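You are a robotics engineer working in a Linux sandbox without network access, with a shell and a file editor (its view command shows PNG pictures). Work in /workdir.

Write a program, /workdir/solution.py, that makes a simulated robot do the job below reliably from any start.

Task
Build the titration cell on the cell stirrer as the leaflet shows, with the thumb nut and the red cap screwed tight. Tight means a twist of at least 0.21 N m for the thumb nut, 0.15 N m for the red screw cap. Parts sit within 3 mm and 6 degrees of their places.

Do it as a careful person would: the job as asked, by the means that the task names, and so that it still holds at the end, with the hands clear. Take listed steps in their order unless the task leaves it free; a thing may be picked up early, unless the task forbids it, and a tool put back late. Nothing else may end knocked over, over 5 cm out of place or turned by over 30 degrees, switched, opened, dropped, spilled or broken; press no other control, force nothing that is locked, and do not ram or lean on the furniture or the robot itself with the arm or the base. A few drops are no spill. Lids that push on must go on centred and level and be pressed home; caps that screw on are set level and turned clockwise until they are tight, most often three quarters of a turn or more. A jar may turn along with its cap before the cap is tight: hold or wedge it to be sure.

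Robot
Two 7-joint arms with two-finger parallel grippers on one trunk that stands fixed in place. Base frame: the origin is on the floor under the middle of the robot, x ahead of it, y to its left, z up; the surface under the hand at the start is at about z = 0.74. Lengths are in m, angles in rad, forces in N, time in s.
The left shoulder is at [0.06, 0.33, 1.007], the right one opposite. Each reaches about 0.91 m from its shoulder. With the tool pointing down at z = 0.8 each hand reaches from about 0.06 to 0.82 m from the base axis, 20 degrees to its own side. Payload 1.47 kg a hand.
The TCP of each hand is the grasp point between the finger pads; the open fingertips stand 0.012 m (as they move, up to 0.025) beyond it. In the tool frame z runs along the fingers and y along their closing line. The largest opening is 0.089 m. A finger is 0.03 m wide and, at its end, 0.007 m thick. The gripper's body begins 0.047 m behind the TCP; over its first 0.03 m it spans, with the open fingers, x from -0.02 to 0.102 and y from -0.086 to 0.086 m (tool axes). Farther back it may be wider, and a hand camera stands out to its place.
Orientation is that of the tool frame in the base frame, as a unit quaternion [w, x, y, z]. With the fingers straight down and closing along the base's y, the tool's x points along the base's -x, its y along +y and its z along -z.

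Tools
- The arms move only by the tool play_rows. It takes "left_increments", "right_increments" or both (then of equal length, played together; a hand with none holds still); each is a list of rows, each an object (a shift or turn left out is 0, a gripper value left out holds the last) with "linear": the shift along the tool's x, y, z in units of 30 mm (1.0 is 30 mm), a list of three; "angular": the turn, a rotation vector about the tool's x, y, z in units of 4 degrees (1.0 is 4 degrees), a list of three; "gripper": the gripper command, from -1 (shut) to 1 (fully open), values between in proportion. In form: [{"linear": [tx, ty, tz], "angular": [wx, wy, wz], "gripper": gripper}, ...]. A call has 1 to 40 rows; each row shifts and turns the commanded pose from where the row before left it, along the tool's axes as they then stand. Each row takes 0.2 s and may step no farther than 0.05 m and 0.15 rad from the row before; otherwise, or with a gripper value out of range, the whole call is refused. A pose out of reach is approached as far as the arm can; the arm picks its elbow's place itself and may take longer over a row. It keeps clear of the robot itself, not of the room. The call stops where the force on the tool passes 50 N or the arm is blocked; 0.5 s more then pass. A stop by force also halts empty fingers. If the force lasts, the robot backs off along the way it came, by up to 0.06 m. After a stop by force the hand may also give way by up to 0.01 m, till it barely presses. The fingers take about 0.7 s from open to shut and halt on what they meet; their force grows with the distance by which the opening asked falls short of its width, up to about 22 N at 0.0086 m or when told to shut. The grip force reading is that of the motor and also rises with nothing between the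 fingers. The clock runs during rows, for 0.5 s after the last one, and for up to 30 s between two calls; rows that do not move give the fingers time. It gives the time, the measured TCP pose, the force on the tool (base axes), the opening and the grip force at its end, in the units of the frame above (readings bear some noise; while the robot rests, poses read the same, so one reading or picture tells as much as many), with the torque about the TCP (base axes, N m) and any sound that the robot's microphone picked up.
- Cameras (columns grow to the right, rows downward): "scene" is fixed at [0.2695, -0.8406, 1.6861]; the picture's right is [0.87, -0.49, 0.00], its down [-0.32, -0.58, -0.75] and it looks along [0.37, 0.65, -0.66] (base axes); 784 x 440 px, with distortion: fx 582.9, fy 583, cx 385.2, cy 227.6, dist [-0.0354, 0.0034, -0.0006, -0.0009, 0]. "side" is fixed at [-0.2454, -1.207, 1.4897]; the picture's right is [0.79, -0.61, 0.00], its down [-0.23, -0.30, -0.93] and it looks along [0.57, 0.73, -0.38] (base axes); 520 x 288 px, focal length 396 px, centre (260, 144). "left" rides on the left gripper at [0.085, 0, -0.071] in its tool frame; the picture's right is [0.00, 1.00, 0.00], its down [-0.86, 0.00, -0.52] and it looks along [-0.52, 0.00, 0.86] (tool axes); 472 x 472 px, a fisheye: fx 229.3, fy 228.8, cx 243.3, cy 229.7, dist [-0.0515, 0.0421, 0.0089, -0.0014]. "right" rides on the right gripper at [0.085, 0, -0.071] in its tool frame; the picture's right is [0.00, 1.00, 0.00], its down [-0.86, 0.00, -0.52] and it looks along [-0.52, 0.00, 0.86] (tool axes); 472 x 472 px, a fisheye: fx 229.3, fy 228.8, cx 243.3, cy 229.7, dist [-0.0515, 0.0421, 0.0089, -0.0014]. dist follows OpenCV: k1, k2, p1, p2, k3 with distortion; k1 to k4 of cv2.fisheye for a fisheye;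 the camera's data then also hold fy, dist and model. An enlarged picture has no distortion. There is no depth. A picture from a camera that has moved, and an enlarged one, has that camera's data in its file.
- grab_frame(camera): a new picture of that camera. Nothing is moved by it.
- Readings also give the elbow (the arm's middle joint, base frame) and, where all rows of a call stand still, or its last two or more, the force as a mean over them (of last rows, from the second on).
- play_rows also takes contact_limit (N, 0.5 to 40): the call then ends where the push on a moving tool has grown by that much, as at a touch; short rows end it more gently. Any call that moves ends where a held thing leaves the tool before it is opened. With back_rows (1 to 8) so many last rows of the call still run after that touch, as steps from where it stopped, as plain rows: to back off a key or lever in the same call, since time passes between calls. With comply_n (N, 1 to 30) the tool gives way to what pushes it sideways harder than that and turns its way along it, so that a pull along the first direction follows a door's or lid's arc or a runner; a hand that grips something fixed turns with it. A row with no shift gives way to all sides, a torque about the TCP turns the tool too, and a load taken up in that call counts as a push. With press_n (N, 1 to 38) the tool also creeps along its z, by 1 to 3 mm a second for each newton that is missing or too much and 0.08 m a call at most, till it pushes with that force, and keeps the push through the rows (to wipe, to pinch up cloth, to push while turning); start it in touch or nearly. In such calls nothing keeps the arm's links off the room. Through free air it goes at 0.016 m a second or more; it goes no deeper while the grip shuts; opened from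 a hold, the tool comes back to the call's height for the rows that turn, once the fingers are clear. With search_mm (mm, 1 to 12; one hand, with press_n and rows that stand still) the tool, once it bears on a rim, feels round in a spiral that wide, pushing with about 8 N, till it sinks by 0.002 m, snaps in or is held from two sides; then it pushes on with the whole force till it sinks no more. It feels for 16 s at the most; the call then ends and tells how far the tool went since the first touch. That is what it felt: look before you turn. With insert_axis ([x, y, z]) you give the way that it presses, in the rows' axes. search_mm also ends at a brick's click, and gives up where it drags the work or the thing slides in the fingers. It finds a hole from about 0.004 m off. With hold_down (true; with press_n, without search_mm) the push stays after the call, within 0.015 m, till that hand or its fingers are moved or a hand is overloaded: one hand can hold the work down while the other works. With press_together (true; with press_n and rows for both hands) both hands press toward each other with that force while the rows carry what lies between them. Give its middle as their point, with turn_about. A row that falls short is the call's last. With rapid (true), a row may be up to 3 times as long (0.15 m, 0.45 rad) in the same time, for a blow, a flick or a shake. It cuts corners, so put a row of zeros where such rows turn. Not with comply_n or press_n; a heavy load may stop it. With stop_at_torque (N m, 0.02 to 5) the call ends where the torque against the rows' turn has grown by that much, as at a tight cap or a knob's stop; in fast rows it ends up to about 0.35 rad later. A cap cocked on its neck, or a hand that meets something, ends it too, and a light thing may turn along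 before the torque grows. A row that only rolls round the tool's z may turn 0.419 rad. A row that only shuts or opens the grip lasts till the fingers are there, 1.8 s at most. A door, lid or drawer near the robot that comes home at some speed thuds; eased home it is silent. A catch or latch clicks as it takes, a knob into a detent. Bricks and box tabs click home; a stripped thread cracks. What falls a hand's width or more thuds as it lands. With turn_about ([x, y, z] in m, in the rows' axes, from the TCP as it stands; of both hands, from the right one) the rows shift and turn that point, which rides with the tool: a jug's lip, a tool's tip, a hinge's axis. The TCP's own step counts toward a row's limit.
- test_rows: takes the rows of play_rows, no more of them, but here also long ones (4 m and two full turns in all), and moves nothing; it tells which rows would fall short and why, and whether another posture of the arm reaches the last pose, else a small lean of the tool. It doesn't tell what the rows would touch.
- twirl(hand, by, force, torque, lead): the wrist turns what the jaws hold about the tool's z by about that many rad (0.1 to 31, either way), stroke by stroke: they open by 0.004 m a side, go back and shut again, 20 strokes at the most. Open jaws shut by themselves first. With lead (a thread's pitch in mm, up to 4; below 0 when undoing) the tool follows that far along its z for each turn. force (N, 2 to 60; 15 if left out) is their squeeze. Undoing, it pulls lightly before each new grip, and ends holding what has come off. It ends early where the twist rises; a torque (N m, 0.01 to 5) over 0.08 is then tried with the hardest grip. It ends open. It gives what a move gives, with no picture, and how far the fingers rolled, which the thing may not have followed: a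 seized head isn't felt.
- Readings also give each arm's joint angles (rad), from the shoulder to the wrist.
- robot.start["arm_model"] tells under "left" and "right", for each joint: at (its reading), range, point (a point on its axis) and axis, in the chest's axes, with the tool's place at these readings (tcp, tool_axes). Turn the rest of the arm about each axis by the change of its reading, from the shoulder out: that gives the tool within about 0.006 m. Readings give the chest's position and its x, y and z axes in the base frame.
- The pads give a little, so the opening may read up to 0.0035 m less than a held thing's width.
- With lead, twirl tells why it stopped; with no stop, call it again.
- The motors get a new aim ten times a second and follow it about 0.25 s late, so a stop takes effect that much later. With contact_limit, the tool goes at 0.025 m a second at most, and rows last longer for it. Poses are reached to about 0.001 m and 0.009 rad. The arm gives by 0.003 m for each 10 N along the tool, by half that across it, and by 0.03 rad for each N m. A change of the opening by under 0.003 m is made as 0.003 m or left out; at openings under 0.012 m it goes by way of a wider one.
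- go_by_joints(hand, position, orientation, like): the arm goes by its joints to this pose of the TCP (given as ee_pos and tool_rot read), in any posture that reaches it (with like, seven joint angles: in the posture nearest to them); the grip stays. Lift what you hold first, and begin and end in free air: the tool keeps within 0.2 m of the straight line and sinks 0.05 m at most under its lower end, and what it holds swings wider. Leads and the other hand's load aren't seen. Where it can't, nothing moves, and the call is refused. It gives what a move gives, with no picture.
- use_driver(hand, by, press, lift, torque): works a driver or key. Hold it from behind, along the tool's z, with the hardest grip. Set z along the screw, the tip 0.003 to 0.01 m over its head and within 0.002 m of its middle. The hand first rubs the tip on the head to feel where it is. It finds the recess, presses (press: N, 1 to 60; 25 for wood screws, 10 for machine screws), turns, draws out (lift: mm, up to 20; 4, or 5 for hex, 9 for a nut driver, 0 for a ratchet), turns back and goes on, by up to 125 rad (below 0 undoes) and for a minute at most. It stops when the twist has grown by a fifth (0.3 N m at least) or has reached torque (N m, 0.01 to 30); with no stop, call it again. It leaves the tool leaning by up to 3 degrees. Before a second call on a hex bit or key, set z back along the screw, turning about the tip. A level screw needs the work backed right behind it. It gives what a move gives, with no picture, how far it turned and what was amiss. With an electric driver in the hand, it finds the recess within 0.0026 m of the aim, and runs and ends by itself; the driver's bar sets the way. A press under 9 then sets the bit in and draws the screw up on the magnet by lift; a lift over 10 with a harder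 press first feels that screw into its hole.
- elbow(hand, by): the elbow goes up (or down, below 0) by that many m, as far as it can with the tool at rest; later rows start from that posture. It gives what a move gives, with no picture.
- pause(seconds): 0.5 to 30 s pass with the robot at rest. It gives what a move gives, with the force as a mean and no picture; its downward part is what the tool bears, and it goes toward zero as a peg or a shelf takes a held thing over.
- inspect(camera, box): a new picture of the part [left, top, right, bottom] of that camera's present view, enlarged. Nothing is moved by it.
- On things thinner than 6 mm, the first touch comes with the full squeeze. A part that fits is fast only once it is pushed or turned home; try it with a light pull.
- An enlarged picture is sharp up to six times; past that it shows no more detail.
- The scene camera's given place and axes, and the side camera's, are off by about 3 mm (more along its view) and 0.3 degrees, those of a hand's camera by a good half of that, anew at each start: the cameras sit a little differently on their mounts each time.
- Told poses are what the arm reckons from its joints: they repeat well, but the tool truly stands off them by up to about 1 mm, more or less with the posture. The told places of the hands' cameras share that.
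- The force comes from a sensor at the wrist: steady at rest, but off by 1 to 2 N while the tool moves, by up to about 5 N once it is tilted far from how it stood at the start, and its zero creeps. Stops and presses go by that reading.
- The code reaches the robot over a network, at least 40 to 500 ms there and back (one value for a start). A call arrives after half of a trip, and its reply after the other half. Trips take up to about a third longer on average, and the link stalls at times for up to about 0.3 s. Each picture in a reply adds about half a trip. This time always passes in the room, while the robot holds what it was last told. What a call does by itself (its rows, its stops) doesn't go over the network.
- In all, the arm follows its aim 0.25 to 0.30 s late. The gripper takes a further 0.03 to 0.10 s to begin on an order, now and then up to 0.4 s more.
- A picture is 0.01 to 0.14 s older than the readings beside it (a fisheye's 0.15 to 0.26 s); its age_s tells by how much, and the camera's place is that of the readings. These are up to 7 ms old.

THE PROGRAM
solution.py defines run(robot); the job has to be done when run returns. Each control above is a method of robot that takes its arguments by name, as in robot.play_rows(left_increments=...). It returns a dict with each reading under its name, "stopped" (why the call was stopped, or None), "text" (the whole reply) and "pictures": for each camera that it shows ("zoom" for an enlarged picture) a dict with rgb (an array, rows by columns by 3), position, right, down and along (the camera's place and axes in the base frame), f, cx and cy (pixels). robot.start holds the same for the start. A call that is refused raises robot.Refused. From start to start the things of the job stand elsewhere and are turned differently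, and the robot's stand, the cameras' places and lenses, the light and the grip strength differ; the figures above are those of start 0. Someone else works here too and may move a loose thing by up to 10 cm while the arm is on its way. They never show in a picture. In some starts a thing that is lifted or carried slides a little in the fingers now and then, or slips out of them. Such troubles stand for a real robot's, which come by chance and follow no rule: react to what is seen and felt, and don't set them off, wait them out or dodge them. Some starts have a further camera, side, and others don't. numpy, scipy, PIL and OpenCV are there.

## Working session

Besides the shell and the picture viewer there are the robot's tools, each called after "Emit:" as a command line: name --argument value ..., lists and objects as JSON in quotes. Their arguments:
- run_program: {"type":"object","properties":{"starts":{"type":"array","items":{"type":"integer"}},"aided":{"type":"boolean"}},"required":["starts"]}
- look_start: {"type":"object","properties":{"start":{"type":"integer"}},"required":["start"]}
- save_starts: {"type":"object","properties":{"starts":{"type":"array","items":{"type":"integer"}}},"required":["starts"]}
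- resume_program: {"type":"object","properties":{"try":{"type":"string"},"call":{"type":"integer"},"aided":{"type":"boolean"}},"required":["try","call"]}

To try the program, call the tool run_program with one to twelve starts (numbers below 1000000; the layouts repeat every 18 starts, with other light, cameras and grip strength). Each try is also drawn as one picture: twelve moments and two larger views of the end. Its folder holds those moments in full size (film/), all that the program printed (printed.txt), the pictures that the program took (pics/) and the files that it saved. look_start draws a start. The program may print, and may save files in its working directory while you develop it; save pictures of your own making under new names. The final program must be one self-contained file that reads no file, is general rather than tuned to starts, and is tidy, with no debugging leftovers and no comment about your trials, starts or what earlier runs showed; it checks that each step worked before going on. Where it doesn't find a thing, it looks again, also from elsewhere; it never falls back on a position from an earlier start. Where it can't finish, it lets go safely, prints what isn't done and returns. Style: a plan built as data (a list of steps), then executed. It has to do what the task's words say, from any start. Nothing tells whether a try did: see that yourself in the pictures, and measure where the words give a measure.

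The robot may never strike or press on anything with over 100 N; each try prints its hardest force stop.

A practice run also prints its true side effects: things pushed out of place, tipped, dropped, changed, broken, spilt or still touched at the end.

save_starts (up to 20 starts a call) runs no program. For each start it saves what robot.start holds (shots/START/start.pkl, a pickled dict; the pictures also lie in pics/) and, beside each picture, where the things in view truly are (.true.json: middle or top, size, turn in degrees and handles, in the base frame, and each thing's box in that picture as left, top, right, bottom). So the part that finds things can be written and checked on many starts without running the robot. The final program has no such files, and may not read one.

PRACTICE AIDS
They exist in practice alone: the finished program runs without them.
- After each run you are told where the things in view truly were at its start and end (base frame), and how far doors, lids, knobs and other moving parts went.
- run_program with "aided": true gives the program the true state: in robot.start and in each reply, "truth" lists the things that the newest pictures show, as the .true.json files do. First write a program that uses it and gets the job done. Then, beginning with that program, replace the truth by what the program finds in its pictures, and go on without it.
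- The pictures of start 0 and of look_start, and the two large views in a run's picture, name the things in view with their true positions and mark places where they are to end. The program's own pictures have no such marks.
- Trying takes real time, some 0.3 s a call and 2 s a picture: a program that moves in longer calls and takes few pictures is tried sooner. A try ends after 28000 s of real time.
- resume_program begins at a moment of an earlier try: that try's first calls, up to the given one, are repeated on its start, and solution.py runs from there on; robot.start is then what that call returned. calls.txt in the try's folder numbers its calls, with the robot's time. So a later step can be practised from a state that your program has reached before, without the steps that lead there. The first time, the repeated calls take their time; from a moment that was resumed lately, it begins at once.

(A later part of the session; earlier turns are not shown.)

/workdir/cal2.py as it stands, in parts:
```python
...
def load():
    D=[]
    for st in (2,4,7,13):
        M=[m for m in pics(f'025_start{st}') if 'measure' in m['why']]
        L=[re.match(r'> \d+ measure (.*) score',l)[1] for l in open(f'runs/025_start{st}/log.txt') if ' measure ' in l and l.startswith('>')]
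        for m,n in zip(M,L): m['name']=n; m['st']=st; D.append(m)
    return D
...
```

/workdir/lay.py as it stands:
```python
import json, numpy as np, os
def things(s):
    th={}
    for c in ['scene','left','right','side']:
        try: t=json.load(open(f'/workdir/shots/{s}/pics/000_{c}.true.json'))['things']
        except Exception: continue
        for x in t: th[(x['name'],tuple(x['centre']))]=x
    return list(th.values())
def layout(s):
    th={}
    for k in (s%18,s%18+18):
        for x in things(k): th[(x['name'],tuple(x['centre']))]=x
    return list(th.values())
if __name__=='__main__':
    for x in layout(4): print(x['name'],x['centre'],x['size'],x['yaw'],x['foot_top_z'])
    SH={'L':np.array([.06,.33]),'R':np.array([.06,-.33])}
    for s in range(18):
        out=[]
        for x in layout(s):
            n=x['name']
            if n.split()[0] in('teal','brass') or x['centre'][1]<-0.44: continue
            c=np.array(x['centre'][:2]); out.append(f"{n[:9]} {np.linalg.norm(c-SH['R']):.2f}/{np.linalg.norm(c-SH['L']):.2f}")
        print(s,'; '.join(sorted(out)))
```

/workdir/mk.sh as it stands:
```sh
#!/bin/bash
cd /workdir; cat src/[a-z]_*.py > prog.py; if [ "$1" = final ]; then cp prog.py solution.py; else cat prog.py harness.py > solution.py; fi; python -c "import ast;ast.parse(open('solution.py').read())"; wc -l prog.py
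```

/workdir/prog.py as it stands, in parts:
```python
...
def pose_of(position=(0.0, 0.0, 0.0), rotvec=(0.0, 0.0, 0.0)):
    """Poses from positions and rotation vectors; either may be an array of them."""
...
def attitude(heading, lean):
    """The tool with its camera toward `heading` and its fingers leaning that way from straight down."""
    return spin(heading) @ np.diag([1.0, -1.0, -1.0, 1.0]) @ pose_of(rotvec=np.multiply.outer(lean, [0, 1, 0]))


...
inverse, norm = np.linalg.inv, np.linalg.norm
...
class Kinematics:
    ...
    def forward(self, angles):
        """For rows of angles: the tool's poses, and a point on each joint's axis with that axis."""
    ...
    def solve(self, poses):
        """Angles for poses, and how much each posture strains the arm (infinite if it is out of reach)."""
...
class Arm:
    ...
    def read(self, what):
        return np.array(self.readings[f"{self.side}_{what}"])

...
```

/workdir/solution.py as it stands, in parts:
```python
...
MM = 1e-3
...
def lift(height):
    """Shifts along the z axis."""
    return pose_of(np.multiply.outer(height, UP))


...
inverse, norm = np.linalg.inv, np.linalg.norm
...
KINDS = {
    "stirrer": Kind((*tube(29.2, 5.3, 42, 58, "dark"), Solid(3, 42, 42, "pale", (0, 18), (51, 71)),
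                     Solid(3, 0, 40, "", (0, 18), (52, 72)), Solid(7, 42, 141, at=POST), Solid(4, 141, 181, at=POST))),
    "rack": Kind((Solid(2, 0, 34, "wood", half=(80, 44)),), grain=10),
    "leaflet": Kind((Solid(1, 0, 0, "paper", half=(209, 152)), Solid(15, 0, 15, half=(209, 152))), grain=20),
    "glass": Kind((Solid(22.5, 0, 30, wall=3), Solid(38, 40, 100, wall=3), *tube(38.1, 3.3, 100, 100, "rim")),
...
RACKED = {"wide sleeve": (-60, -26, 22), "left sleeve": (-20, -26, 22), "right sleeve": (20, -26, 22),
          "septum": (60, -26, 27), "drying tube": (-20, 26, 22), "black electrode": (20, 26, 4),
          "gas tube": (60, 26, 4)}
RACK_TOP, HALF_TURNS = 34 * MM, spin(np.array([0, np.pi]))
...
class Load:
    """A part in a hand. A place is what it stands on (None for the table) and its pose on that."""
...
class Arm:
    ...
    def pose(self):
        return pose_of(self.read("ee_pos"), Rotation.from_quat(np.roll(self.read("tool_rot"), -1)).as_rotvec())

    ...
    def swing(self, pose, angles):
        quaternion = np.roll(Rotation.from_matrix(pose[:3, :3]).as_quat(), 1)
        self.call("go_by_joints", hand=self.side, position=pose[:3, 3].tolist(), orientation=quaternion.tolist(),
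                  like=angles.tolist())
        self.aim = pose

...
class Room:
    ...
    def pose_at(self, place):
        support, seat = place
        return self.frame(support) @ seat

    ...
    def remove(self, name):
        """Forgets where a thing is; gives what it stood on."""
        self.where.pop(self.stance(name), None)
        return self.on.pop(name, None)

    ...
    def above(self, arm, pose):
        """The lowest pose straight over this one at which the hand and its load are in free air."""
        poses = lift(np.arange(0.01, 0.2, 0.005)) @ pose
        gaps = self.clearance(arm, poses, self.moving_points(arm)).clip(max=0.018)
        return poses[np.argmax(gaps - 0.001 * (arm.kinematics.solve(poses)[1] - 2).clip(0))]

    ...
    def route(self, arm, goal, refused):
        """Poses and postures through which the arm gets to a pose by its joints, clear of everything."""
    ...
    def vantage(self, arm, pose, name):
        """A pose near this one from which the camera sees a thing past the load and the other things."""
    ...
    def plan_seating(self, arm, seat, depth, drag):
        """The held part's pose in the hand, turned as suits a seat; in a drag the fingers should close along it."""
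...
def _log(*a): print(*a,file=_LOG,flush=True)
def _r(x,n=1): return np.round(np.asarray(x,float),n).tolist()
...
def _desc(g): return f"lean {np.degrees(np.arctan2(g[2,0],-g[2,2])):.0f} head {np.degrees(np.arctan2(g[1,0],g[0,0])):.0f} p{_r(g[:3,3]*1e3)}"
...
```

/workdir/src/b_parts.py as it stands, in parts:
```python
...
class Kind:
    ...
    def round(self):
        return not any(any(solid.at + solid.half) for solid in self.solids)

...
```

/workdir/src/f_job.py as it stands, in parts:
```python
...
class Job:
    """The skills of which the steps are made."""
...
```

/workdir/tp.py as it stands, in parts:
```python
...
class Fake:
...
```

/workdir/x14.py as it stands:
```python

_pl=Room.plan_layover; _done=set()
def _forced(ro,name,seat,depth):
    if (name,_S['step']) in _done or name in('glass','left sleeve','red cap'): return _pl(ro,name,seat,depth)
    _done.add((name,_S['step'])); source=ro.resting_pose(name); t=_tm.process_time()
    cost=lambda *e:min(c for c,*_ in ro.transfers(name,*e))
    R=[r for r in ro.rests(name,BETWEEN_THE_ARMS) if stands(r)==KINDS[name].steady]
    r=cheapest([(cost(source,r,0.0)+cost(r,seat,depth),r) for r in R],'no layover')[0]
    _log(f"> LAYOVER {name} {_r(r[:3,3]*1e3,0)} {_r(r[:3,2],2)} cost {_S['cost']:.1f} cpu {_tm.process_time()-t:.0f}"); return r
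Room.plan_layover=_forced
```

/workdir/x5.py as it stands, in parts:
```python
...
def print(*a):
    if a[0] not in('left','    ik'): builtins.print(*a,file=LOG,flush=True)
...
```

```bash
cd /workdir; for s in 2 4 7 13; do echo "--- $s"; grep -E "== drop|FALLEN|RETRIEVED|TROUBLE|> END|LAYOVER|skip|Error|Trouble|measure .* at " runs/053_start$s/log.txt | cut -c1-150; done
```

```text
--- 2
== drop disc 59
> 117 FALLEN disc views 4 near [419.0, -196.0] 1.19 [0.0, 1.3, 0.5] tilt 0/180
> 117 RETRIEVED disc cpu 1.9
> END disc None err [0.0, 1.3, 0.0] tilt 180
== drop left sleeve 120
> 178 FALLEN left sleeve views 4 near [490.0, -141.0] 1.01 [0.4, 0.6, 0.5] tilt 0/0
> 178 RETRIEVED left sleeve cpu 2.6
> END left sleeve rack err [0.1, 0.6, -0.0] tilt 0
== drop wide sleeve 205
> 265 FALLEN wide sleeve views 5 near [460.0, -89.0] 1.01 [0.1, 0.6, 0.5] tilt 0/0
> 265 RETRIEVED wide sleeve cpu 3.1
> END wide sleeve rack err [-1.1, -0.3, -0.0] tilt 0
== drop thumb nut 291
> 359 FALLEN thumb nut views 5 near [414.0, -91.0] 1.06 [0.1, 1.0, -0.3] tilt 180/180
> 359 RETRIEVED thumb nut cpu 2.2
! plan_layover Trouble: no grasp takes the thumb nut to its place
!! TROUBLE no grasp takes the thumb nut to its place
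! plan_layover Trouble: no grasp takes the thumb nut to its place
!! TROUBLE no grasp takes the thumb nut to its place
! plan_layover Trouble: no grasp takes the thumb nut to its place
!! TROUBLE no grasp takes the thumb nut to its place
> END thumb nut at 180 degrees None cen [0.1, 1.0, -0.3] tilt 180/180
== drop generator 362
> 420 FALLEN generator views 4 near [422.0, -124.0] 0.83 [0.3, 0.7, -0.3] tilt 87/87
> 420 RETRIEVED generator cpu 2.5
> 427 measure generator at 87 degrees score 0.61/0.65 moved [0.1, -0.1] head 139 cen [-0.4, -0.3, -0.3] tilt 87/87 
> END generator None err [-1.2, -1.0, 0.0] tilt 0
--- 4
== drop septum 59
> 122 FALLEN septum views 6 near [539.0, 44.0] 0.93 [-0.4, -0.1, 0.4] tilt 180/180
> 122 RETRIEVED septum cpu 2.8
! plan_layover Trouble: no grasp takes the septum to its place
!! TROUBLE no grasp takes the septum to its place
! plan_layover Trouble: no grasp takes the septum to its place
!! TROUBLE no grasp takes the septum to its place
! plan_layover Trouble: no grasp takes the septum to its place
!! TROUBLE no grasp takes the septum to its place
> END septum at 180 degrees None cen [-0.4, -0.1, 0.4] tilt 180/180
== drop generator 125
> 191 FALLEN generator views 4 near [714.0, -129.0] 0.80 [-1.2, 0.8, -0.3] tilt 87/87
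> 191 RETRIEVED generator cpu 2.6
> LAYOVER generator ([578.0, 101.0, 748.0], [-0.86, 0.5, 0.05]) cost 9.5 cpu 23.1
> 198 measure generator at 87 degrees score 0.66/0.69 moved [0.3, -0.4] head 147 cen [-1.2, -0.1, -0.3] tilt 87/87 
> 248 FALLEN generator views 4 near [509.0, 144.0] 0.77 [-0.1, 1.4, 0.7] tilt 87/87
> 248 RETRIEVED generator cpu 2.7
> 255 measure generator at 87 degrees score 0.60/0.66 moved [0.4, 0.7] head 154 cen [-0.7, 0.3, 0.7] tilt 87/87 
> END generator None err [-0.8, -1.0, 0.0] tilt 0
== drop drying tube 273
> 333 FALLEN drying tube views 5 near [661.0, -47.0] 0.81 [-0.3, 0.6, 0.0] tilt 0/0
> 333 RETRIEVED drying tube cpu 2.8
> END drying tube rack err [-0.8, -0.6, -0.0] tilt 0
== drop gas tube 360
> 419 FALLEN gas tube views 4 near [662.0, -145.0] 1.13 [-0.2, 0.7, 0.1] tilt 87/87
> 419 RETRIEVED gas tube cpu 2.4
> 426 measure gas tube at 87 degrees score 0.80/0.89 moved [0.7, -2.3] head -90 cen [0.5, -1.6, 0.1] tilt 87/87 
> END gas tube rack err [-0.0, 0.1, -0.0] tilt 0
== drop thumb nut 448
> 510 FALLEN thumb nut views 5 near [603.0, -73.0] 1.08 [-0.3, 0.9, -0.3] tilt 180/180
> 510 RETRIEVED thumb nut cpu 2.2
> LAYOVER thumb nut ([661.0, 250.0, 754.0], [-0.0, -1.0, 0.0]) cost 13.0 cpu 33.1
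> 518 measure thumb nut at 180 degrees score 0.61/0.69 moved [1.8, 0.3] head -110 cen [1.5, 1.3, -0.3] tilt 180/180 
! route Trouble: the left arm does not reach its goal
!! TROUBLE the left arm does not reach its goal
> LAYOVER thumb nut ([661.0, 250.0, 754.0], [-0.0, -1.0, 0.0]) cost 13.0 cpu 34.1
> 537 measure thumb nut at 180 degrees score 0.62/0.69 moved [1.4, -1.0] head -110 cen [1.4, 1.0, -0.2] tilt 180/180 
! route Trouble: the left arm does not reach its goal
!! TROUBLE the left arm does not reach its goal
> LAYOVER thumb nut ([661.0, 250.0, 754.0], [-0.0, -1.0, 0.0]) cost 13.0 cpu 30.8
> 556 measure thumb nut at 180 degrees score 0.43/0.70 moved [-3.0, 2.0] head -110 cen tilt 180 
! route Trouble: the left arm does not reach its goal
!! TROUBLE the left arm does not reach its goal
> END thumb nut at 180 degrees None cen [0.7, 4.0, -0.2] tilt 180/180
--- 7
== drop black electrode 61
> 119 FALLEN black electrode views 4 near [504.0, -199.0] 0.77 [1.3, 2.2, 0.1] tilt 87/87
> 119 RETRIEVED black electrode cpu 3.5
> 126 measure black electrode at 87 degrees score 0.56/0.66 moved [1.4, -1.0] head -37 cen [2.5, 1.0, 0.1] tilt 87/87 
> END black electrode rack err [0.1, -0.1, 0.0] tilt 0
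== drop disc 151
> 211 FALLEN disc views 5 near [570.0, 129.0] 1.19 [-0.3, 1.4, 0.5] tilt 0/0
> 211 RETRIEVED disc cpu 1.9
> END disc None err [-0.3, 1.4, 0.0] tilt 0
== drop wide sleeve 215
> 275 FALLEN wide sleeve views 4 near [571.0, -148.0] 0.86 [0.1, 0.6, 0.5] tilt 0/0
> 275 RETRIEVED wide sleeve cpu 2.9
> END wide sleeve rack err [-0.1, -0.7, -0.0] tilt 0
== drop thumb nut 302
> 365 FALLEN thumb nut views 6 near [673.0, 17.0] 0.97 [-0.1, 0.6, -0.3] tilt 180/180
> 365 RETRIEVED thumb nut cpu 2.3
> LAYOVER thumb nut ([390.0, -140.0, 754.0], [-1.0, 0.0, 0.0]) cost 13.4 cpu 37.3
> 372 measure thumb nut at 180 degrees score 0.38/0.61 moved [6.5, 8.6] head -100 cen [6.4, 9.2, -0.3] tilt 180/180 
> 376 measure thumb nut at 180 degrees score 0.61/0.71 moved [-4.3, -4.0] head -100 cen [2.1, 5.2, -0.3] tilt 180/180 
!! TROUBLE the fingers did not close on the thumb nut at 180 degrees
> LAYOVER thumb nut ([390.0, -140.0, 754.0], [-1.0, 0.0, 0.0]) cost 13.4 cpu 35.8
> 389 measure thumb nut at 180 degrees score 0.52/0.77 moved [1.3, -0.0] head -100 cen tilt 180 
!! TROUBLE the fingers did not close on the thumb nut at 180 degrees
> LAYOVER thumb nut ([390.0, -140.0, 754.0], [-1.0, 0.0, 0.0]) cost 13.4 cpu 34.2
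> 402 measure thumb nut at 180 degrees score 0.61/0.70 moved [0.7, -3.6] head -100 cen [2.0, 4.5, -0.3] tilt 180/180 
> 452 FALLEN thumb nut views 4 near [382.0, -139.0] 1.02 [1.5, 1.0, 0.7] tilt 90/90
> 452 RETRIEVED thumb nut cpu 1.9
> 460 measure thumb nut at 90 degrees score 0.76/0.78 moved [-2.0, -0.9] head 178 cen [-0.5, 0.1, 0.7] tilt 90/90 
> END thumb nut None err [-1.0, 0.0, 0.0] tilt 0
== drop generator 477
> 537 FALLEN generator views 4 near [444.0, -180.0] 0.91 [0.7, 1.2, 0.0] tilt 0/0
> 537 RETRIEVED generator cpu 2.7
> END generator None err [0.7, 1.2, 0.0] tilt 0
--- 13
== drop gas tube 61
> 119 FALLEN gas tube views 4 near [444.0, -256.0] 1.05 [1.3, 1.3, 0.1] tilt 87/87
> 119 RETRIEVED gas tube cpu 2.7
> 126 measure gas tube at 87 degrees score 0.83/0.89 moved [-0.8, -1.1] head -67 cen [0.5, 0.3, 0.1] tilt 87/87 
! route Trouble: the right arm does not reach its goal
!! TROUBLE the right arm does not reach its goal
> 148 measure gas tube at 87 degrees score 0.80/0.89 moved [2.8, -0.4] head -67 cen [0.4, -2.1, 0.1] tilt 87/87 
! route Trouble: the right arm does not reach its goal
!! TROUBLE the right arm does not reach its goal
> 170 measure gas tube at 87 degrees score 0.82/0.90 moved [0.5, 0.8] head -66 cen [1.2, -1.2, 0.1] tilt 87/87 
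! route Trouble: the right arm does not reach its goal
!! TROUBLE the right arm does not reach its goal
> END gas tube at 87 degrees None cen [0.4, -2.1, 0.1] tilt 87/87
== drop left sleeve 188
> 241 FALLEN left sleeve views 3 near [560.0, 369.0] 0.57 [-79.3, 413.1, -0.6] tilt 90/180
> 250 FALLEN left sleeve views 2 near [914.0, 122.0] 0.27 [277.1, 169.2, -0.6] tilt 90/180
> 262 FALLEN left sleeve views 3 near [820.0, 283.0] 0.37 [167.6, 310.0, -0.6] tilt 90/180
> 284 FALLEN left sleeve views 6 near [638.0, -48.0] 0.90 [0.8, 0.3, 0.5] tilt 180/180
> 284 RETRIEVED left sleeve cpu 5.4
! plan_layover Trouble: no grasp takes the left sleeve to its place
!! TROUBLE no grasp takes the left sleeve to its place
! plan_layover Trouble: no grasp takes the left sleeve to its place
!! TROUBLE no grasp takes the left sleeve to its place
! plan_layover Trouble: no grasp takes the left sleeve to its place
!! TROUBLE no grasp takes the left sleeve to its place
> END left sleeve at 180 degrees None cen [0.8, 0.3, 0.5] tilt 180/180
== drop wide sleeve 287
! route Trouble: the right arm does not reach its goal
> skip wide sleeve the right arm does not reach its goal
== drop black electrode 308
! route Trouble: the right arm does not reach its goal
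> skip black electrode the right arm does not reach its goal
== drop disc 330
> 387 FALLEN disc views 4 near [534.0, 171.0] 1.18 [0.1, 0.2, 0.5] tilt 0/180
> 387 RETRIEVED disc cpu 1.8
> END disc None err [0.1, 0.2, 0.0] tilt 180
```

```bash
cd /workdir && grep -n "" runs/053_start13/log.txt | sed -n '/119 RETRIEVED/,/148 measure/p' | cut -c1-170; grep -n "" runs/053_start4/log.txt | sed -n '/510 RETRIEVED/,/537 measure/p' | cut -c1-170
```

```text
115:> 119 RETRIEVED gas tube cpu 2.7
116:> plan gas tube right cost 3.4 lean 52 head 0 p[-22.2, 0.0, 86.5] cpu 0.7
117:  120 t201 r go_b  p[382.1, -269.0, 1069.4] d F[-0.5, 0.8, -0.2] T[-0.11, -0.09, -0.04] w88.8/0 j3 0.00  
118:  121 t202 r paus  p[382.1, -269.0, 1069.1] d[0.1, -0.5, -0.4] F[-0.3, 0.7, -0.4] T[-0.1, -0.05, -0.03] w88.8/0 j3 0.00  
119:  123 t204 r play1 {'grip': 25.0} p[382.1, -269.0, 1069.1] d[0.1, -0.5, -0.4] F[-0.1, 0.4, -0.3] T[-0.06, -0.03, -0.02] w24.4/0 j3 0.00  
120:  124 t206 r go_b  p[448.0, -264.0, 882.8] d F[-0.2, 0.0, 0.7] T[-0.06, -0.05, -0.01] w24.4/0 j3 -0.06  
121:  125 t208 r paus  p[448.2, -264.0, 882.9] d[0.2, 0.2, -0.0] F[-0.1, 0.2, 0.7] T[-0.08, -0.04, -0.01] w24.4/0 j3 -0.06  
122:> 126 measure gas tube at 87 degrees score 0.83/0.89 moved [-0.8, -1.1] head -67 cen [0.5, 0.3, 0.1] tilt 87/87 
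123:  127 t209 r play1  p[447.6, -265.2, 883.0] d[0.4, 0.0, 0.1] F[-0.3, 0.3, 0.6] T[-0.09, -0.06, -0.02] w24.4/0 j3 -0.07  
124:  128 t214 r play19 {'conta': 6.0} p[447.7, -264.7, 789.9] d[0.5, 0.5, 0.8] F[-0.3, -0.1, 0.7] T[-0.04, -0.07, -0.03] w24.4/0 j3 0.02  
125:  129 t216 r play7 {'conta': 6.0} p[447.6, -265.0, 772.3] d[0.4, 0.2, 1.2] F[0.1, 0.1, 0.7] T[-0.07, -0.02, 0.01] w24.4/0 j3 0.02  
126:  130 t217 r play1 {'grip': 0.0} p[447.6, -265.0, 772.3] d[0.4, 0.2, 1.2] F[0.0, 0.2, 0.7] T[-0.07, -0.03, 0.0] w14.8/28 j3 0.02  
127:  131 t219 r play3  p[447.6, -265.0, 792.0] d[0.4, 0.2, 0.9] F[-0.1, 0.1, 0.6] T[-0.08, -0.05, -0.02] w14.8/28 j3 0.02  
128:  132 t220 r play2  p[447.7, -265.0, 802.1] d[0.5, 0.2, 1.0] F[0.1, 0.2, 0.4] T[-0.07, -0.01, 0.0] w14.8/28 j3 0.01  
129:> seating lean 52 head 70 p[594.1, -322.7, 830.5] cost 1.1
130:  REFUSED go_by_joints it found no way there; nothing moved
131:  REFUSED go_by_joints it found no way there; nothing moved
132:  135 t222 r go_b  p[448.1, -264.3, 862.5] d F[-0.1, 0.1, 0.8] T[-0.08, -0.04, -0.01] w14.8/28 j3 0.00  
133:  REFUSED go_by_joints it found no way there; nothing moved
134:! route Trouble: the right arm does not reach its goal
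135:!! TROUBLE the right arm does not reach its goal
136:  137 t223 r play2  p[447.9, -264.8, 871.8] d[-0.2, -0.5, -0.7] F[0.0, 0.1, 0.5] T[-0.07, -0.02, 0.0] w14.8/28 j3 0.00  
137:> seating lean -35 head -67 p[447.6, -265.0, 772.3] cost 0.3
138:  138 t224 r go_b  p[448.3, -265.0, 792.1] d F[0.2, 0.0, 0.9] T[-0.1, -0.01, 0.01] w14.8/28 j3 0.01  
139:  139 t227 r play10 {'conta': 5.0} p[448.5, -264.4, 771.9] d[0.9, 0.6, 7.6] F[0.1, 0.0, 0.7] T[-0.08, -0.02, 0.01] w14.8/28 j3 0.02 STOP stopped in row 10 (right hand
140:> 139 lower short -0.4 True
141:  140 t228 r play1 {'grip': 20.0} p[447.7, -265.0, 772.1] d[-0.8, -0.6, 0.2] F[0.0, 0.0, 0.5] T[-0.05, -0.02, 0.0] w19.6/0 j3 0.02  
142:  141 t230 r play5  p[447.6, -264.9, 807.3] d[-0.9, -0.5, 0.4] F[0.0, 0.0, 0.4] T[-0.03, -0.02, -0.01] w19.6/0 j3 0.01  
143:> 141 RECOVERED
144:> plan gas tube right cost 3.4 lean 52 head 0 p[-22.2, 0.0, 86.5] cpu 0.6
145:  142 t234 r go_b  p[380.8, -268.8, 1069.8] d F[-0.1, 0.7, 0.0] T[-0.11, -0.02, -0.04] w19.6/0 j3 0.00  
146:  143 t235 r paus  p[381.3, -268.7, 1069.6] d[-0.2, 0.6, 0.1] F[0.0, 0.8, -0.4] T[-0.12, -0.03, -0.04] w19.6/0 j3 0.00  
147:  145 t236 r play1 {'grip': 25.0} p[381.7, -269.7, 1069.5] d[0.2, -0.4, -0.0] F[0.1, 0.3, -0.2] T[-0.05, 0.0, -0.02] w24.8/0 j3 0.00  
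148:  146 t238 r go_b  p[447.9, -265.1, 883.2] d F[0.2, 0.1, 0.7] T[-0.07, -0.01, 0.02] w24.8/0 j3 -0.06  
149:  147 t240 r paus  p[447.8, -265.1, 882.9] d[0.2, -0.0, -0.0] F[0.1, 0.1, 0.6] T[-0.06, -0.01, 0.01] w24.8/0 j3 -0.06  
150:> 148 measure gas tube at 87 degrees score 0.80/0.89 moved [2.8, -0.4] head -67 cen [0.4, -2.1, 0.1] tilt 87/87 
495:> 510 RETRIEVED thumb nut cpu 2.2
496:> LAYOVER thumb nut ([661.0, 250.0, 754.0], [-0.0, -1.0, 0.0]) cost 13.0 cpu 33.1
497:> plan thumb nut left cost 3.7 lean -115 head -70 p[-5.8, 16.0, -12.7] cpu 0.6
498:  511 t797 l go_b  p[450.6, 279.7, 1120.0] d F[0.2, -0.5, -0.3] T[0.08, 0.0, 0.0] w88.8/0 j3 0.01  
499:  512 t798 l go_b  p[551.1, -36.3, 1068.7] d F[-0.2, -0.7, -0.6] T[0.09, -0.03, 0.01] w88.8/0 j3 0.00  
500:  513 t800 l paus  p[551.5, -34.9, 1069.4] d[0.1, 0.1, -0.1] F[0.4, -0.5, -0.5] T[0.09, 0.02, 0.0] w88.8/0 j3 0.00  
501:  515 t801 l play1 {'grip': 38.0} p[551.5, -34.9, 1069.4] d[0.1, 0.1, -0.1] F[0.4, -0.5, -0.5] T[0.09, 0.02, 0.0] w37.6/0 j3 0.00  
502:  516 t804 l go_b  p[608.7, -57.1, 875.3] d F[0.3, -0.3, -0.6] T[0.05, 0.06, -0.01] w37.6/0 j3 0.05  
503:  517 t805 l paus  p[608.7, -57.0, 875.3] d[0.2, 0.1, 0.1] F[0.3, -0.3, -0.4] T[0.07, 0.04, -0.02] w37.6/0 j3 0.05  
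504:> 518 measure thumb nut at 180 degrees score 0.61/0.69 moved [1.8, 0.3] head -110 cen [1.5, 1.3, -0.3] tilt 180/180 
505:  519 t806 l play1  p[610.4, -56.8, 875.3] d[0.1, -0.1, 0.1] F[0.4, -0.3, -0.4] T[0.07, 0.04, -0.05] w37.6/0 j3 0.05  
506:  520 t810 l play18 {'conta': 6.0} p[611.1, -56.9, 785.8] d[0.8, -0.2, -0.4] F[0.4, -0.5, -0.4] T[0.08, 0.04, -0.07] w37.6/0 j3 0.08  
507:  521 t812 l play7 {'conta': 6.0} p[610.6, -57.3, 768.1] d[0.3, -0.6, -0.1] F[0.3, -0.5, -0.3] T[0.07, 0.05, -0.04] w37.6/0 j3 0.08  
508:  522 t813 l play1 {'grip': 0.0} p[610.7, -57.3, 768.3] d[0.4, -0.6, 0.1] F[0.3, -0.6, 0.0] T[0.08, 0.04, -0.03] w27.2/28 j3 0.08  
509:  523 t814 l play3  p[610.4, -56.7, 787.9] d[0.1, 0.0, -0.3] F[0.3, -0.4, -0.6] T[0.07, 0.05, -0.03] w27.2/28 j3 0.05  
510:> seating lean -25 head 90 p[661.2, 262.5, 770.4] cost 0.5
511:  524 t816 l go_b  p[586.2, -39.0, 848.4] d F[0.5, -0.6, -0.3] T[0.11, 0.03, -0.06] w27.2/28 j3 0.06  
512:  REFUSED go_by_joints it found no way there; nothing moved
513:! route Trouble: the left arm does not reach its goal
514:!! TROUBLE the left arm does not reach its goal
515:  526 t817 l play2  p[586.6, -39.6, 857.9] d[0.4, -0.6, -0.5] F[0.4, -0.5, -0.5] T[0.08, 0.04, -0.06] w27.2/28 j3 0.06  
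516:> seating lean 65 head -110 p[610.7, -57.3, 768.3] cost 0.7
517:  527 t818 l go_b  p[610.7, -57.8, 787.9] d F[0.1, -0.5, -0.6] T[0.07, 0.02, -0.01] w27.2/28 j3 0.05  
518:  528 t820 l play10 {'conta': 5.0} p[610.8, -57.7, 768.2] d[0.1, -0.4, 7.9] F[0.3, -0.6, -0.2] T[0.05, 0.04, -0.03] w27.2/28 j3 0.06 STOP stopped in row 10 (left hand
519:> 528 lower short -0.1 True
520:  529 t821 l play1 {'grip': 33.0} p[610.8, -57.7, 768.1] d[0.0, 0.0, -0.1] F[0.3, -0.5, -0.4] T[0.08, 0.03, -0.03] w32.8/0 j3 0.06  
521:  530 t823 l play4  p[610.7, -58.0, 798.2] d[-0.1, -0.3, 0.0] F[0.2, -0.4, -0.5] T[0.07, 0.04, -0.02] w32.8/0 j3 0.06  
522:> 530 RECOVERED
523:> LAYOVER thumb nut ([661.0, 250.0, 754.0], [-0.0, -1.0, 0.0]) cost 13.0 cpu 34.1
524:> plan thumb nut left cost 3.7 lean -115 head -70 p[-5.8, 16.0, -12.7] cpu 0.8
525:  531 t856 l go_b  p[554.1, -34.6, 1069.6] d F[0.2, -0.6, -0.3] T[0.08, 0.0, 0.02] w32.8/0 j3 -0.03  
526:  532 t857 l paus  p[554.2, -34.6, 1069.9] d[0.6, 0.3, 0.4] F[0.3, -0.5, -0.4] T[0.07, 0.01, 0.01] w32.8/0 j3 -0.03  
527:  534 t858 l play1 {'grip': 38.0} p[554.1, -34.6, 1069.8] d[0.5, 0.3, 0.3] F[0.2, -0.5, -0.4] T[0.07, 0.01, 0.01] w38.1/0 j3 -0.03  
528:  535 t862 l go_b  p[611.4, -57.1, 875.3] d F[0.3, -0.4, -0.2] T[0.09, 0.03, -0.05] w38.1/0 j3 0.04  
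529:  536 t862 l paus  p[611.2, -57.2, 875.5] d[0.4, -0.3, 0.3] F[0.2, -0.4, -0.1] T[0.09, 0.02, -0.01] w38.1/0 j3 0.04  
530:> 537 measure thumb nut at 180 degrees score 0.62/0.69 moved [1.4, -1.0] head -110 cen [1.4, 1.0, -0.2] tilt 180/180 
```

```bash
cd /workdir && cat tm2.py tp.py
```

```text
"full offline run with the stirrer moved by 9.3 cm (args: layouts, or layout:x:y:yaw)"
import sys; exec(open('tr.py').read().split("\nif __name__")[0])
def play(job,s):
    global out; out=[]; room=job.room; room.on.update(dict.fromkeys(RACKED,'rack')); step=None
    try:
        for st in PLAN:
            step=st
            if isinstance(st,Fit): st(job)
            elif isinstance(st,Centre):
                LI[:]=[MM*np.array([r*np.cos(a),r*np.sin(a),0]) for r,a in ((9.5,s),(4,s+2))]+[np.zeros(3)]; st(job)
            elif isinstance(st,Screw):
                n=st.part; arm,g,stroke=room.plan_strokes(n,lift(-7*MM)@job.where[n]); out.append(f"S {arm.side[0]}{d(g)}/{stroke:.1f}")
                job.make_way_for(arm); job.go(arm,room.above(arm,lift(.015)@job.where[n]@g)); job.where[n]=lift(-7*MM)@job.where[n]
        for arm in job.arms: job.park(arm)
    except Trouble as e: out.append(f'TROUBLE {step}: {e}')
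    return '|'.join(o for i,o in enumerate(out) if o[:3] in('TRO','LAY') or any(p[:3]=='LAY' for p in out[max(0,i-2):i]) or ':' in o and int(o.split(':')[1])>5)
def fresh(s):
    job=Job(Fake(s%18))
    for arm in job.arms: job.overlook(arm,SURVEY_SPOTS[arm.side][0]); job.park(arm)
    world(job,s%18); return job
if __name__=='__main__':
  for a in sys.argv[1].split(','):
    if ':' in a:
        s,x,y,yaw=map(float,a.split(':')); job=fresh(int(s)); job.where['stirrer']=pose_of((x,y,TABLE))@spin(np.radians(yaw))@pose_of((0,-0.018,0)); print(a,play(job,int(s)),flush=True); continue
    s=int(a)
    for k in range(8):
        job=fresh(s); a=k*np.pi/4+0.3*s
        job.where['stirrer']=pose_of((0.093*np.cos(a),0.093*np.sin(a),0))@job.where['stirrer']
        g=min(d for p,d in gaps(job.where).items() if 'stirrer' in p); P=carry(job.where['stirrer'],KINDS['stirrer'].points)
        if g<0.008 or P[:,1].max()>0.48 or KINDS['leaflet'].gap(job.where['leaflet'],P.astype(np.float32),False).min()<0: continue
        c=job.where['stirrer'][:2,3]
        if norm(c-(.06,-.33))>0.72: print(s,k,np.round(c,2),f"R{norm(c-(.06,-.33)):.2f} gap{g*1e3:.0f}",play(job,s),flush=True)
import sys,time,pickle
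exec(open('prog.py').read())
from lay import layout
TN={'stirrer':'cell stirrer','rack':'electrode holder','glass':'glass cell body','disc':'stirring disc','lid':'cell lid','thumb nut':'thumb nut','red cap':'red screw cap','generator':'generator electrode'}
LEAF={0:(.897,-.09),1:(.878,-.202),2:(.839,-.02),3:(.913,-.109),5:(.864,-.127),6:(.859,-.132),7:(.888,-.088),8:(.829,-.019),9:(.82,-.142),10:(.806,-.147),12:(.83,-.08),13:(.789,-.061)}
class Fake:
    class Refused(Exception): pass
    def __init__(s,n): s.start=pickle.load(open(f'shots/{n}/start.pkl','rb'))
def world(job,s):
    for t in layout(s):
        for n,tn in TN.items():
            if t['name']==tn:
                p=pose_of([*t['centre'][:2],TABLE])
                if not KINDS[n].round: p=p@spin(np.radians(t['yaw']))
                job.where[n]=p@pose_of((0,-0.018,0)) if n in('lid','stirrer') else p
        if t['name']=='rubber septum': rk=pose_of([*t['centre'][:2],TABLE])@spin(np.radians(t['yaw']))@pose_of((-.06,.026,0))
    job.where['rack']=rk
    for n,sl in RACKED.items(): job.where[n]=pose_of(carry(rk,MM*np.array([sl]))[0])
    far=max(carry(p,KINDS[n].points)[:,0].max() for n,p in job.where.items() if p[1,3]<0.1)
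    job.where['leaflet']=pose_of((*LEAF.get(s,(max(far+0.095,0.79),-0.1)),TABLE))@spin(-np.pi/2)@LEAFLET_STANCE
def setp(arm,pose,q=None):
    if q is None: q=arm.kinematics.solve(pose[None])[0][0]
    r=arm.readings; h=arm.side; r[h+'_ee_pos']=pose[:3,3]; r[h+'_tool_rot']=np.roll(Rotation.from_matrix(pose[:3,:3]).as_quat(),1); r[h+'_joint angles']=q; r[h+'_elbow']=arm.kinematics.forward(q[None])[1][0,3]
N=[0]
def sw(a,p,q): N[0]+=1; setp(a,p,q)
Arm.swing=sw
Arm.rest=lambda a:None
Arm.open_to=lambda a,w:a.readings.__setitem__(a.side+'_width',min(w,0.089))
_ch=cheapest; C=[0]
def cheapest(o,c): o=list(o); C[0]=min(x[0] for x in o); return _ch(o,c)
def fol(a,poses,**k): setp(a,poses[-1]); a.aim=poses[-1]; return False
Arm.follow=fol; Arm.ease=lambda a,i:None; Arm.look=lambda *a:type('V',(),{'white':0}); Arm.press_along=lambda *a:None
Arm.swing=lambda a,p,q:(sw(a,p,q),setattr(a,'aim',p))
Job.measure=lambda j,a,n:j.where[n]; Job.review=lambda j,a,s:bool(j.overlook(a,s)); Job.check_hold=lambda *a:None
def co(j,a,n,g): fol(a,[j.where[n]@g]); a.open_to(KINDS[n].grip.width*MM); return inverse(g)
def lo(j,a,g,d): j.go(a,j.room.above(a,lift(d)@g)); fol(a,[g]); return True
Job.close_on=co; Job.lower=lo
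LI=[]
def li(j,a,n):
    j.go(a,j.room.vantage(a,j.room.over(a,"glass"),n)); j.where[n]=pose_of(LI.pop(0) if LI else (0,0,0))@j.where['glass']@lift(0.004); return n
Job.look_into=li
_pt=Room.plan_transfer
def pt(r,n,*a): x=_pt(r,n,*a); out.append(f"{n[:2]} {x[0].side[0]}{d(x[1])}"+(f"h{np.degrees(np.arctan2(x[1][1,0],x[1][0,0])):.0f}" if n=='lid' else '')+f":{C[0]:.0f}"); return x
Room.plan_transfer=pt
_pl=Room.plan_layover
def pl(r,n,*a):
    t=time.time(); x=_pl(r,n,*a)
    if x is not None: out.append(f"LAY({x[0,3]:.2f},{x[1,3]:.2f}{'' if stands(x) else ',lying'} {C[0]:.0f} {time.time()-t:.0f}s)")
    return x
Room.plan_layover=pl
def d(g): return f"{np.degrees(np.arctan2(g[2,0],-g[2,2])):.0f}"
if __name__=='__main__':
  for s in map(int,sys.argv[1].split(',')) if len(sys.argv)>1 else range(18):
    job=Job(Fake(s)); out=[]; t0=time.time(); N[0]=0; room=job.room
    try:
        for arm in job.arms:
            for spot in SURVEY_SPOTS[arm.side]: job.overlook(arm,spot)
            job.park(arm)
        world(job,s); room.on.update(dict.fromkeys(RACKED,'rack'))
        for st in PLAN:
            if isinstance(st,(Fit,Calibrate)): st(job)
            elif isinstance(st,Centre):
                O=[MM*np.array([r*np.cos(a),r*np.sin(a),0]) for r,a in ((9.5,s),(5,s+2),(4,s+4))]+[np.zeros(3)]
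                LI[:]=O; st(job)
            elif isinstance(st,Screw):
                n=st.part; arm,g,stroke=room.plan_strokes(n,lift(-7*MM)@job.where[n]); out.append(f"S {arm.side[0]}{d(g)}/{stroke:.1f}")
                job.make_way_for(arm); job.go(arm,room.above(arm,lift(.015)@job.where[n]@g)); job.where[n]=lift(-7*MM)@job.where[n]
        for arm in job.arms: job.park(arm)
    except Trouble as e: out.append('TROUBLE '+str(e))
    print(s,'|'.join(out),flush=True)
```

```bash
cd /workdir && sed -i 's/"" if stands(x) else/"" if x[2,2]>.9 else/; s/'"''"' if stands(x) else/'"''"' if x[2,2]>.9 else/' tp.py && sed -i 's/stands(r)==/(not lies(r))==/' x14.py && cat > sv1.py <<'E'
import sys; exec(open('tp.py').read().split("\nif __name__")[0])
job=Job(Fake(13))
def leg(arm,a,b):
    q=arm.kinematics.solve(np.array([a,b]))[0]; T=arm.kinematics.forward(np.linspace(q[0],q[1],30))[0]; p=T[:,:3,3]
    u=(p[-1]-p[0])/norm(p[-1]-p[0]); t=((p-p[0])@u).clip(0,norm(p[-1]-p[0]))
    print(np.round(q,2),'dev',norm(p-p[0]-t[:,None]*u,axis=1).max().round(3),'timed dev',norm(p-np.linspace(p[0],p[-1],30),axis=1).max().round(3),'sink',(min(p[0,2],p[-1,2])-p[:,2].min()).round(3))
R=np.radians
for z in (.802,.862):
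  for z2 in (.92,1.0): leg(job.arms[1],pose_of((.4476,-.265,z))@attitude(R(-67),R(-35)),pose_of((.594,-.3227,z2))@attitude(R(70),R(52)))
leg(job.arms[0],pose_of((.586,-.039,.848))@attitude(R(-110),R(65-90)*-1*-1),pose_of((.661,.2625,.79))@attitude(R(90),R(-25)))
leg(job.arms[0],pose_of((.586,-.039,.848))@attitude(R(-110),R(65)),pose_of((.661,.2625,.79))@attitude(R(90),R(-25)))
E
python sv1.py; grep -h -B3 -A2 REFUSED runs/04[5-9]*/log.txt runs/05[0-2]*/log.txt | cut -c1-150 | head -40
```

```text
[[-0.09  0.26  0.    2.28  0.63  1.03  0.63]
 [-0.3   0.27  0.    2.03  1.07  1.12 -2.16]] dev 0.011 timed dev 0.012 sink 0.0
[[-0.09  0.26  0.    2.28  0.63  1.03  0.63]
 [-0.32  0.16  0.    1.96  0.99  1.22 -2.  ]] dev 0.016 timed dev 0.017 sink 0.0
[[-0.11  0.12  0.    2.26  0.58  1.16  0.72]
 [-0.3   0.27  0.    2.03  1.07  1.12 -2.16]] dev 0.011 timed dev 0.012 sink 0.0
[[-0.11  0.12  0.    2.26  0.58  1.16  0.72]
 [-0.32  0.16  0.    1.96  0.99  1.22 -2.  ]] dev 0.012 timed dev 0.013 sink 0.0
[[ 0.75  0.87  0.    1.11 -0.41  1.36 -1.04]
 [-0.02  0.69  0.    1.63  0.56  0.92  1.18]] dev 0.021 timed dev 0.023 sink 0.0
[[ 0.28  0.84  0.    1.44  1.19  1.34 -2.26]
 [-0.02  0.69  0.    1.63  0.56  0.92  1.18]] dev 0.018 timed dev 0.018 sink 0.0
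```

```bash
cd /workdir && cat mkres.py; for r in 047 049 050; do echo $r; head -c 1500 runs/${r}_start103/printed.txt; head -c 1200 runs/${r}_start103/log.txt; done; ls runs/053_start13; sed -n '128,140p' runs/053_start13/calls.txt | cut -c1-400
```

```text
"mkres.py RUN n code : experiment that rebuilds the Job as it was at picture n of a run (for resume_program)"
import sys,pickle,numpy as np
run,n,code=sys.argv[1],int(sys.argv[2]),sys.argv[3]
M=[m for m in pickle.load(open(f'runs/{run}/meta.pkl','rb')) if 'where' in m and m['n']<=n]
st=pickle.load(open(f"shots/{run.split('start')[1]}/start.pkl",'rb'))
L=lambda x:np.asarray(x).tolist()
cams={s:[m for m in M if m['side']==s][-1] for s in ('left','right')}
S=dict(arm_model=st['arm_model'],pictures={s:dict(f=float(st['pictures'][s]['f']),cx=float(st['pictures'][s]['cx']),cy=float(st['pictures'][s]['cy']),rgb=[0]*472) for s in cams})
print(f"""
def _exp(robot):
    robot.start=dict(robot.start,**{S!r}); robot.start['chest position']={L(st['chest position'])}
    job=Job(robot); job.where.update({{k:np.array(v) for k,v in { {k:L(v) for k,v in M[-1]['where'].items()} !r}.items()}}); job.room.on.update({M[-1]['on']!r})
    for arm,(mount,white) in zip(job.arms,{[(L(c['mount']),L(c['white'])) for c in cams.values()]!r}): arm.mount,arm.white=np.array(mount),np.array(white,np.float32)
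    {code}
_run=_exp
""")
047
left_ee_pos [0.3706, 0.0166, 0.9907]
left_tool_rot [0.001, 1.0, 0.022, 0.0]
left_joint angles [0.557, -0.113, 0.222, 2.094, 0.028, 1.155, 0.81]
left_elbow [0.0691, 0.311, 1.3041]
left_width 0.0323
['stopped', 'text', 'time_s', 'left_ee_pos', 'left_tool_rot', 'left_wrist_force', 'left_wrist_torque', 'left_width', 'left_finger_force', 'left_joint angles', 'left_elbow', 'right_ee_pos', 'right_tool_rot', 'right_wrist_force', 'right_wrist_torque', 'right_width', 'right_finger_force', 'right_joint angles', 'right_elbow', "left joints allow a turn about the tool's z of", 'chest position', 'chest axes', 'pictures', 'arm_model']
time_s: 918.5
left_ee_pos: [0.3706, 0.0166, 0.9907]
left_tool_rot: [0.001, 1.0, 0.022, 0.0]
left_wrist_force: [-0.4, -0.5, 0.0]
left_wrist_torque: [0.09, -0.06, -0.02]
left_width: 0.0323
left_finger_force: 0.1
left_joint angles: [0.557, -0.113, 0.222, 2.094, 0.028, 1.155, 0.81]
left_elbow: [0.0691, 0.311, 1.3041]
right_ee_pos: [0.22, -0.33, 1.15]
right_tool_rot: [0.001, 0.991, 0.002, 0.13]
right_wrist_force: [-0.3, -0.1, 0.3]
right_wrist_torque: [0.02, -0.03, 0.02]
right_width: 0.022
right_finger_force: 0.0
right_joint angles: [0.002, -1.22, 0.0, 2.367, -0.002, 1.735, -0.002]
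right_elbow: [-0.
049
[array([-3.05,  3.05]), array([-2.02,  2.06]), array([-3.05,  3.05]), array([-0.05,  3.16]), array([-3.05,  3.05]), array([-1.66,  3.11]), array([-3.05,  3.05])]
[(array([0.22, 0.33, 1.25]), array([ 0.002, -0.99 ,  0.   ,  1.961, -0.001,  1.91 ,  0.002])), (array([0.22, 0.33, 1.15]), array([ 0.002, -1.22 ,  0.   ,  2.366, -0.001,  1.736,  0.002]))]
home ok [ 0.002 -1.22   0.     2.366 -0.001  1.736  0.002] [ 0.003 -1.222 -0.003  2.367  0.     1.735  0.003]
050
home+0.2 ok [ 0.002 -0.708  0.     1.448 -0.001  2.142  0.002]
home ok [ 0.002 -1.22   0.     2.366 -0.001  1.736  0.002]
hub ok [ 0.15  -0.488  0.     2.142 -0.041  1.23   0.158]
back ok [ 0.79  -0.11   0.     2.094  0.001  1.156  0.833]
home+0.15 the left arm refused a move: it found no way there; nothing moved [ 0.002 -0.86   0.     1.726 -0.001  2.015  0.002]
home+0.1 the left arm refused a move: it found no way there; nothing moved [ 0.002 -0.99   0.     1.961 -0.001  1.91   0.002]
home+0.06 ok [ 0.002 -1.085  0.     2.131 -0.001  1.836  0.002]
home ok [ 0.002 -1.22   0.     2.366 -0.001  1.736  0.002]
hub ok [ 0.15  -0.488  0.     2.142 -0.041  1.23   0.158]
back ok [ 0.79  -0.11   0.     2.094  0.001  1.156  0.833]
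home+0.03 ok [ 0.002 -1.153  0.     2.251 -0.001  1.784  0.002]
home ok [ 0.002 -1.22   0.     2.366 -0.001  1.736  0.002]
hub ok [ 0.15  -0.488  0.     2.142 -0.041  1.23   0.158]
back ok [ 0.79  -0.11   0.     2.094  0.001  1.156  0.833]
hub ok [ 0.15  -0.488  0.     2.142 -0.041  1.23   0.158]
home+.1 the left arm refused a move: it found no way there; nothing moved [ 0.002 -0.99   0.     1.961 -0.001  1.91   0.002]
home ok [ 0.002 -1.22   0.     2.366 -0.001  1.736  0.002]
calls.txt
film
film.png
log.txt
meta.pkl
pics
printed.txt
solution.py
128 213.7 s play_rows
129 215.9 s play_rows
130 217.3 s play_rows
131 218.8 s play_rows
132 219.9 s play_rows
133 221.8 s go_by_joints
134 223.3 s play_rows
135 224.5 s go_by_joints
136 227.3 s play_rows
137 228.4 s play_rows
138 230.2 s play_rows
139 233.6 s go_by_joints
140 234.9 s pausehead: cannot open 'runs/047_start103/log.txt' for reading: No such file or directory
head: cannot open 'runs/049_start103/log.txt' for reading: No such file or directory
head: cannot open 'runs/050_start103/log.txt' for reading: No such file or directory
```

```bash
cd /workdir && cat > /tmp/code.txt <<'E'
arm=job.arms[1]; room=job.room; st='gas tube at 87 degrees'; ih=inverse(arm.pose)@job.where[st]@KINDS[st].frame; room.remove('gas tube'); ih=inverse(lift(-0.030)@arm.pose)@arm.pose@ih
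    place=('rack',pose_of(MM*np.array(RACKED['gas tube']))); arm.load=Load('gas tube',ih,None)
    seat=room.pose_at(place)
    if norm(seat[:2,3]-(0.602,-0.301))>0.02: seat=job.where['rack']@HALF_TURNS[1]@place[1]
    arm.load.in_hand=room.plan_seating(arm,seat,0.03,(0,0,0)); hover=room.above(arm,lift(0.03)@seat@inverse(arm.load.in_hand)); G=room.vantage(arm,hover,'rack'); start=arm.pose
    _log(_desc(hover),_desc(G),[(_desc(p),_r(q,2)) for p,q in room.route(arm,G,[])])
    def tr(l,p):
        q=arm.kinematics.solve(p[None])[0][0]
        try: arm.swing(p,q); _log('>',l,'ok',_desc(p),_r(q,2),_r(arm.read('joint angles'),2)); return True
        except Refusal as e: _log('>',l,'REFUSED',_desc(p),_r(q,2)); return False
    tr('direct',G); tr('up',lift(0.15)@start); tr('G from up',G); tr('hub',arm.hub); tr('G from hub',G)
    for l,p in [('G+%g'%h,lift(h)@G) for h in (0.2,0.15,0.1,0.06,0.03,0.01,0)]: tr(l,p)
    tr('back up',lift(0.15)@start); tr('hub',arm.hub); tr('back up',lift(0.15)@start)
    for h in (0.2,0.1,0.05): tr('G+%g from up'%h,lift(h)@G) and tr('back up',lift(0.15)@start)
E
./mk.sh; python mkres.py 053_start13 126 "$(cat /tmp/code.txt)" >> solution.py; python -c "import ast;ast.parse(open('solution.py').read())"
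```

```text
1616 prog.py
```

Emit:
resume_program --try "053_start13" --call 132 --aided true

```text
start 13: the program ran to its end; ended at 276 s after 21 calls; force stops 0; side effects: kc inlet is still touched; picture: runs/054_start13/film.png
truly, at the start (base frame, m): cell stirrer middle [0.502, -0.011, 0.831], turned -95.0 degrees; glass cell body middle [0.563, 0.33, 0.79], turned 27.0 degrees; stirring disc middle [0.463, 0.118, 0.745], turned -43.0 degrees; cell lid middle [0.782, 0.247, 0.76], turned -87.0 degrees; rubber septum middle [0.55, -0.292, 0.774], turned -100.0 degrees; wide joint sleeve middle [0.571, -0.174, 0.772], turned -100.0 degrees; narrow joint sleeve middle [0.564, -0.213, 0.772], turned -100.0 degrees; narrow joint sleeve middle [0.557, -0.253, 0.772], turned -100.0 degrees; generator electrode middle [0.572, -0.108, 0.785], turned 62.0 degrees; orange drying tube middle [0.615, -0.222, 0.793], turned -100.0 degrees; black indicator electrode middle [0.608, -0.261, 0.796], turned -100.0 degrees; gas inlet tube middle [0.602, -0.301, 0.794], turned -100.0 degrees; thumb nut middle [0.632, 0.233, 0.748], turned -134.0 degrees; red screw cap middle [0.585, 0.144, 0.751], turned -107.0 degrees; electrode holder middle [0.586, -0.237, 0.757], turned -100.0 degrees; cell leaflet middle [0.815, -0.074, 0.873], turned -95.0 degrees
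truly, at the end (base frame, m): cell stirrer middle [0.502, -0.011, 0.831], turned -95.0 degrees; glass cell body middle [0.563, 0.33, 0.79], turned 27.0 degrees; stirring disc middle [0.463, 0.118, 0.745], turned -43.0 degrees; cell lid middle [0.782, 0.247, 0.76], turned -87.0 degrees; rubber septum middle [0.55, -0.292, 0.774], turned -100.0 degrees; wide joint sleeve middle [0.571, -0.174, 0.772], turned -100.0 degrees; narrow joint sleeve middle [0.564, -0.213, 0.772], turned -100.0 degrees; narrow joint sleeve middle [0.557, -0.253, 0.772], turned -100.0 degrees; generator electrode middle [0.572, -0.108, 0.785], turned 62.0 degrees; orange drying tube middle [0.615, -0.222, 0.793], turned -100.0 degrees; black indicator electrode middle [0.608, -0.261, 0.796], turned -100.0 degrees; gas inlet tube middle [0.434, -0.232, 0.926], turned -159.0 degrees; thumb nut middle [0.632, 0.233, 0.748], turned -134.0 degrees; red screw cap middle [0.585, 0.144, 0.751], turned -107.0 degrees; electrode holder middle [0.586, -0.237, 0.757], turned -100.0 degrees; turntable knob middle [0.55, -0.495, 0.748], turned 90.0 degrees
```

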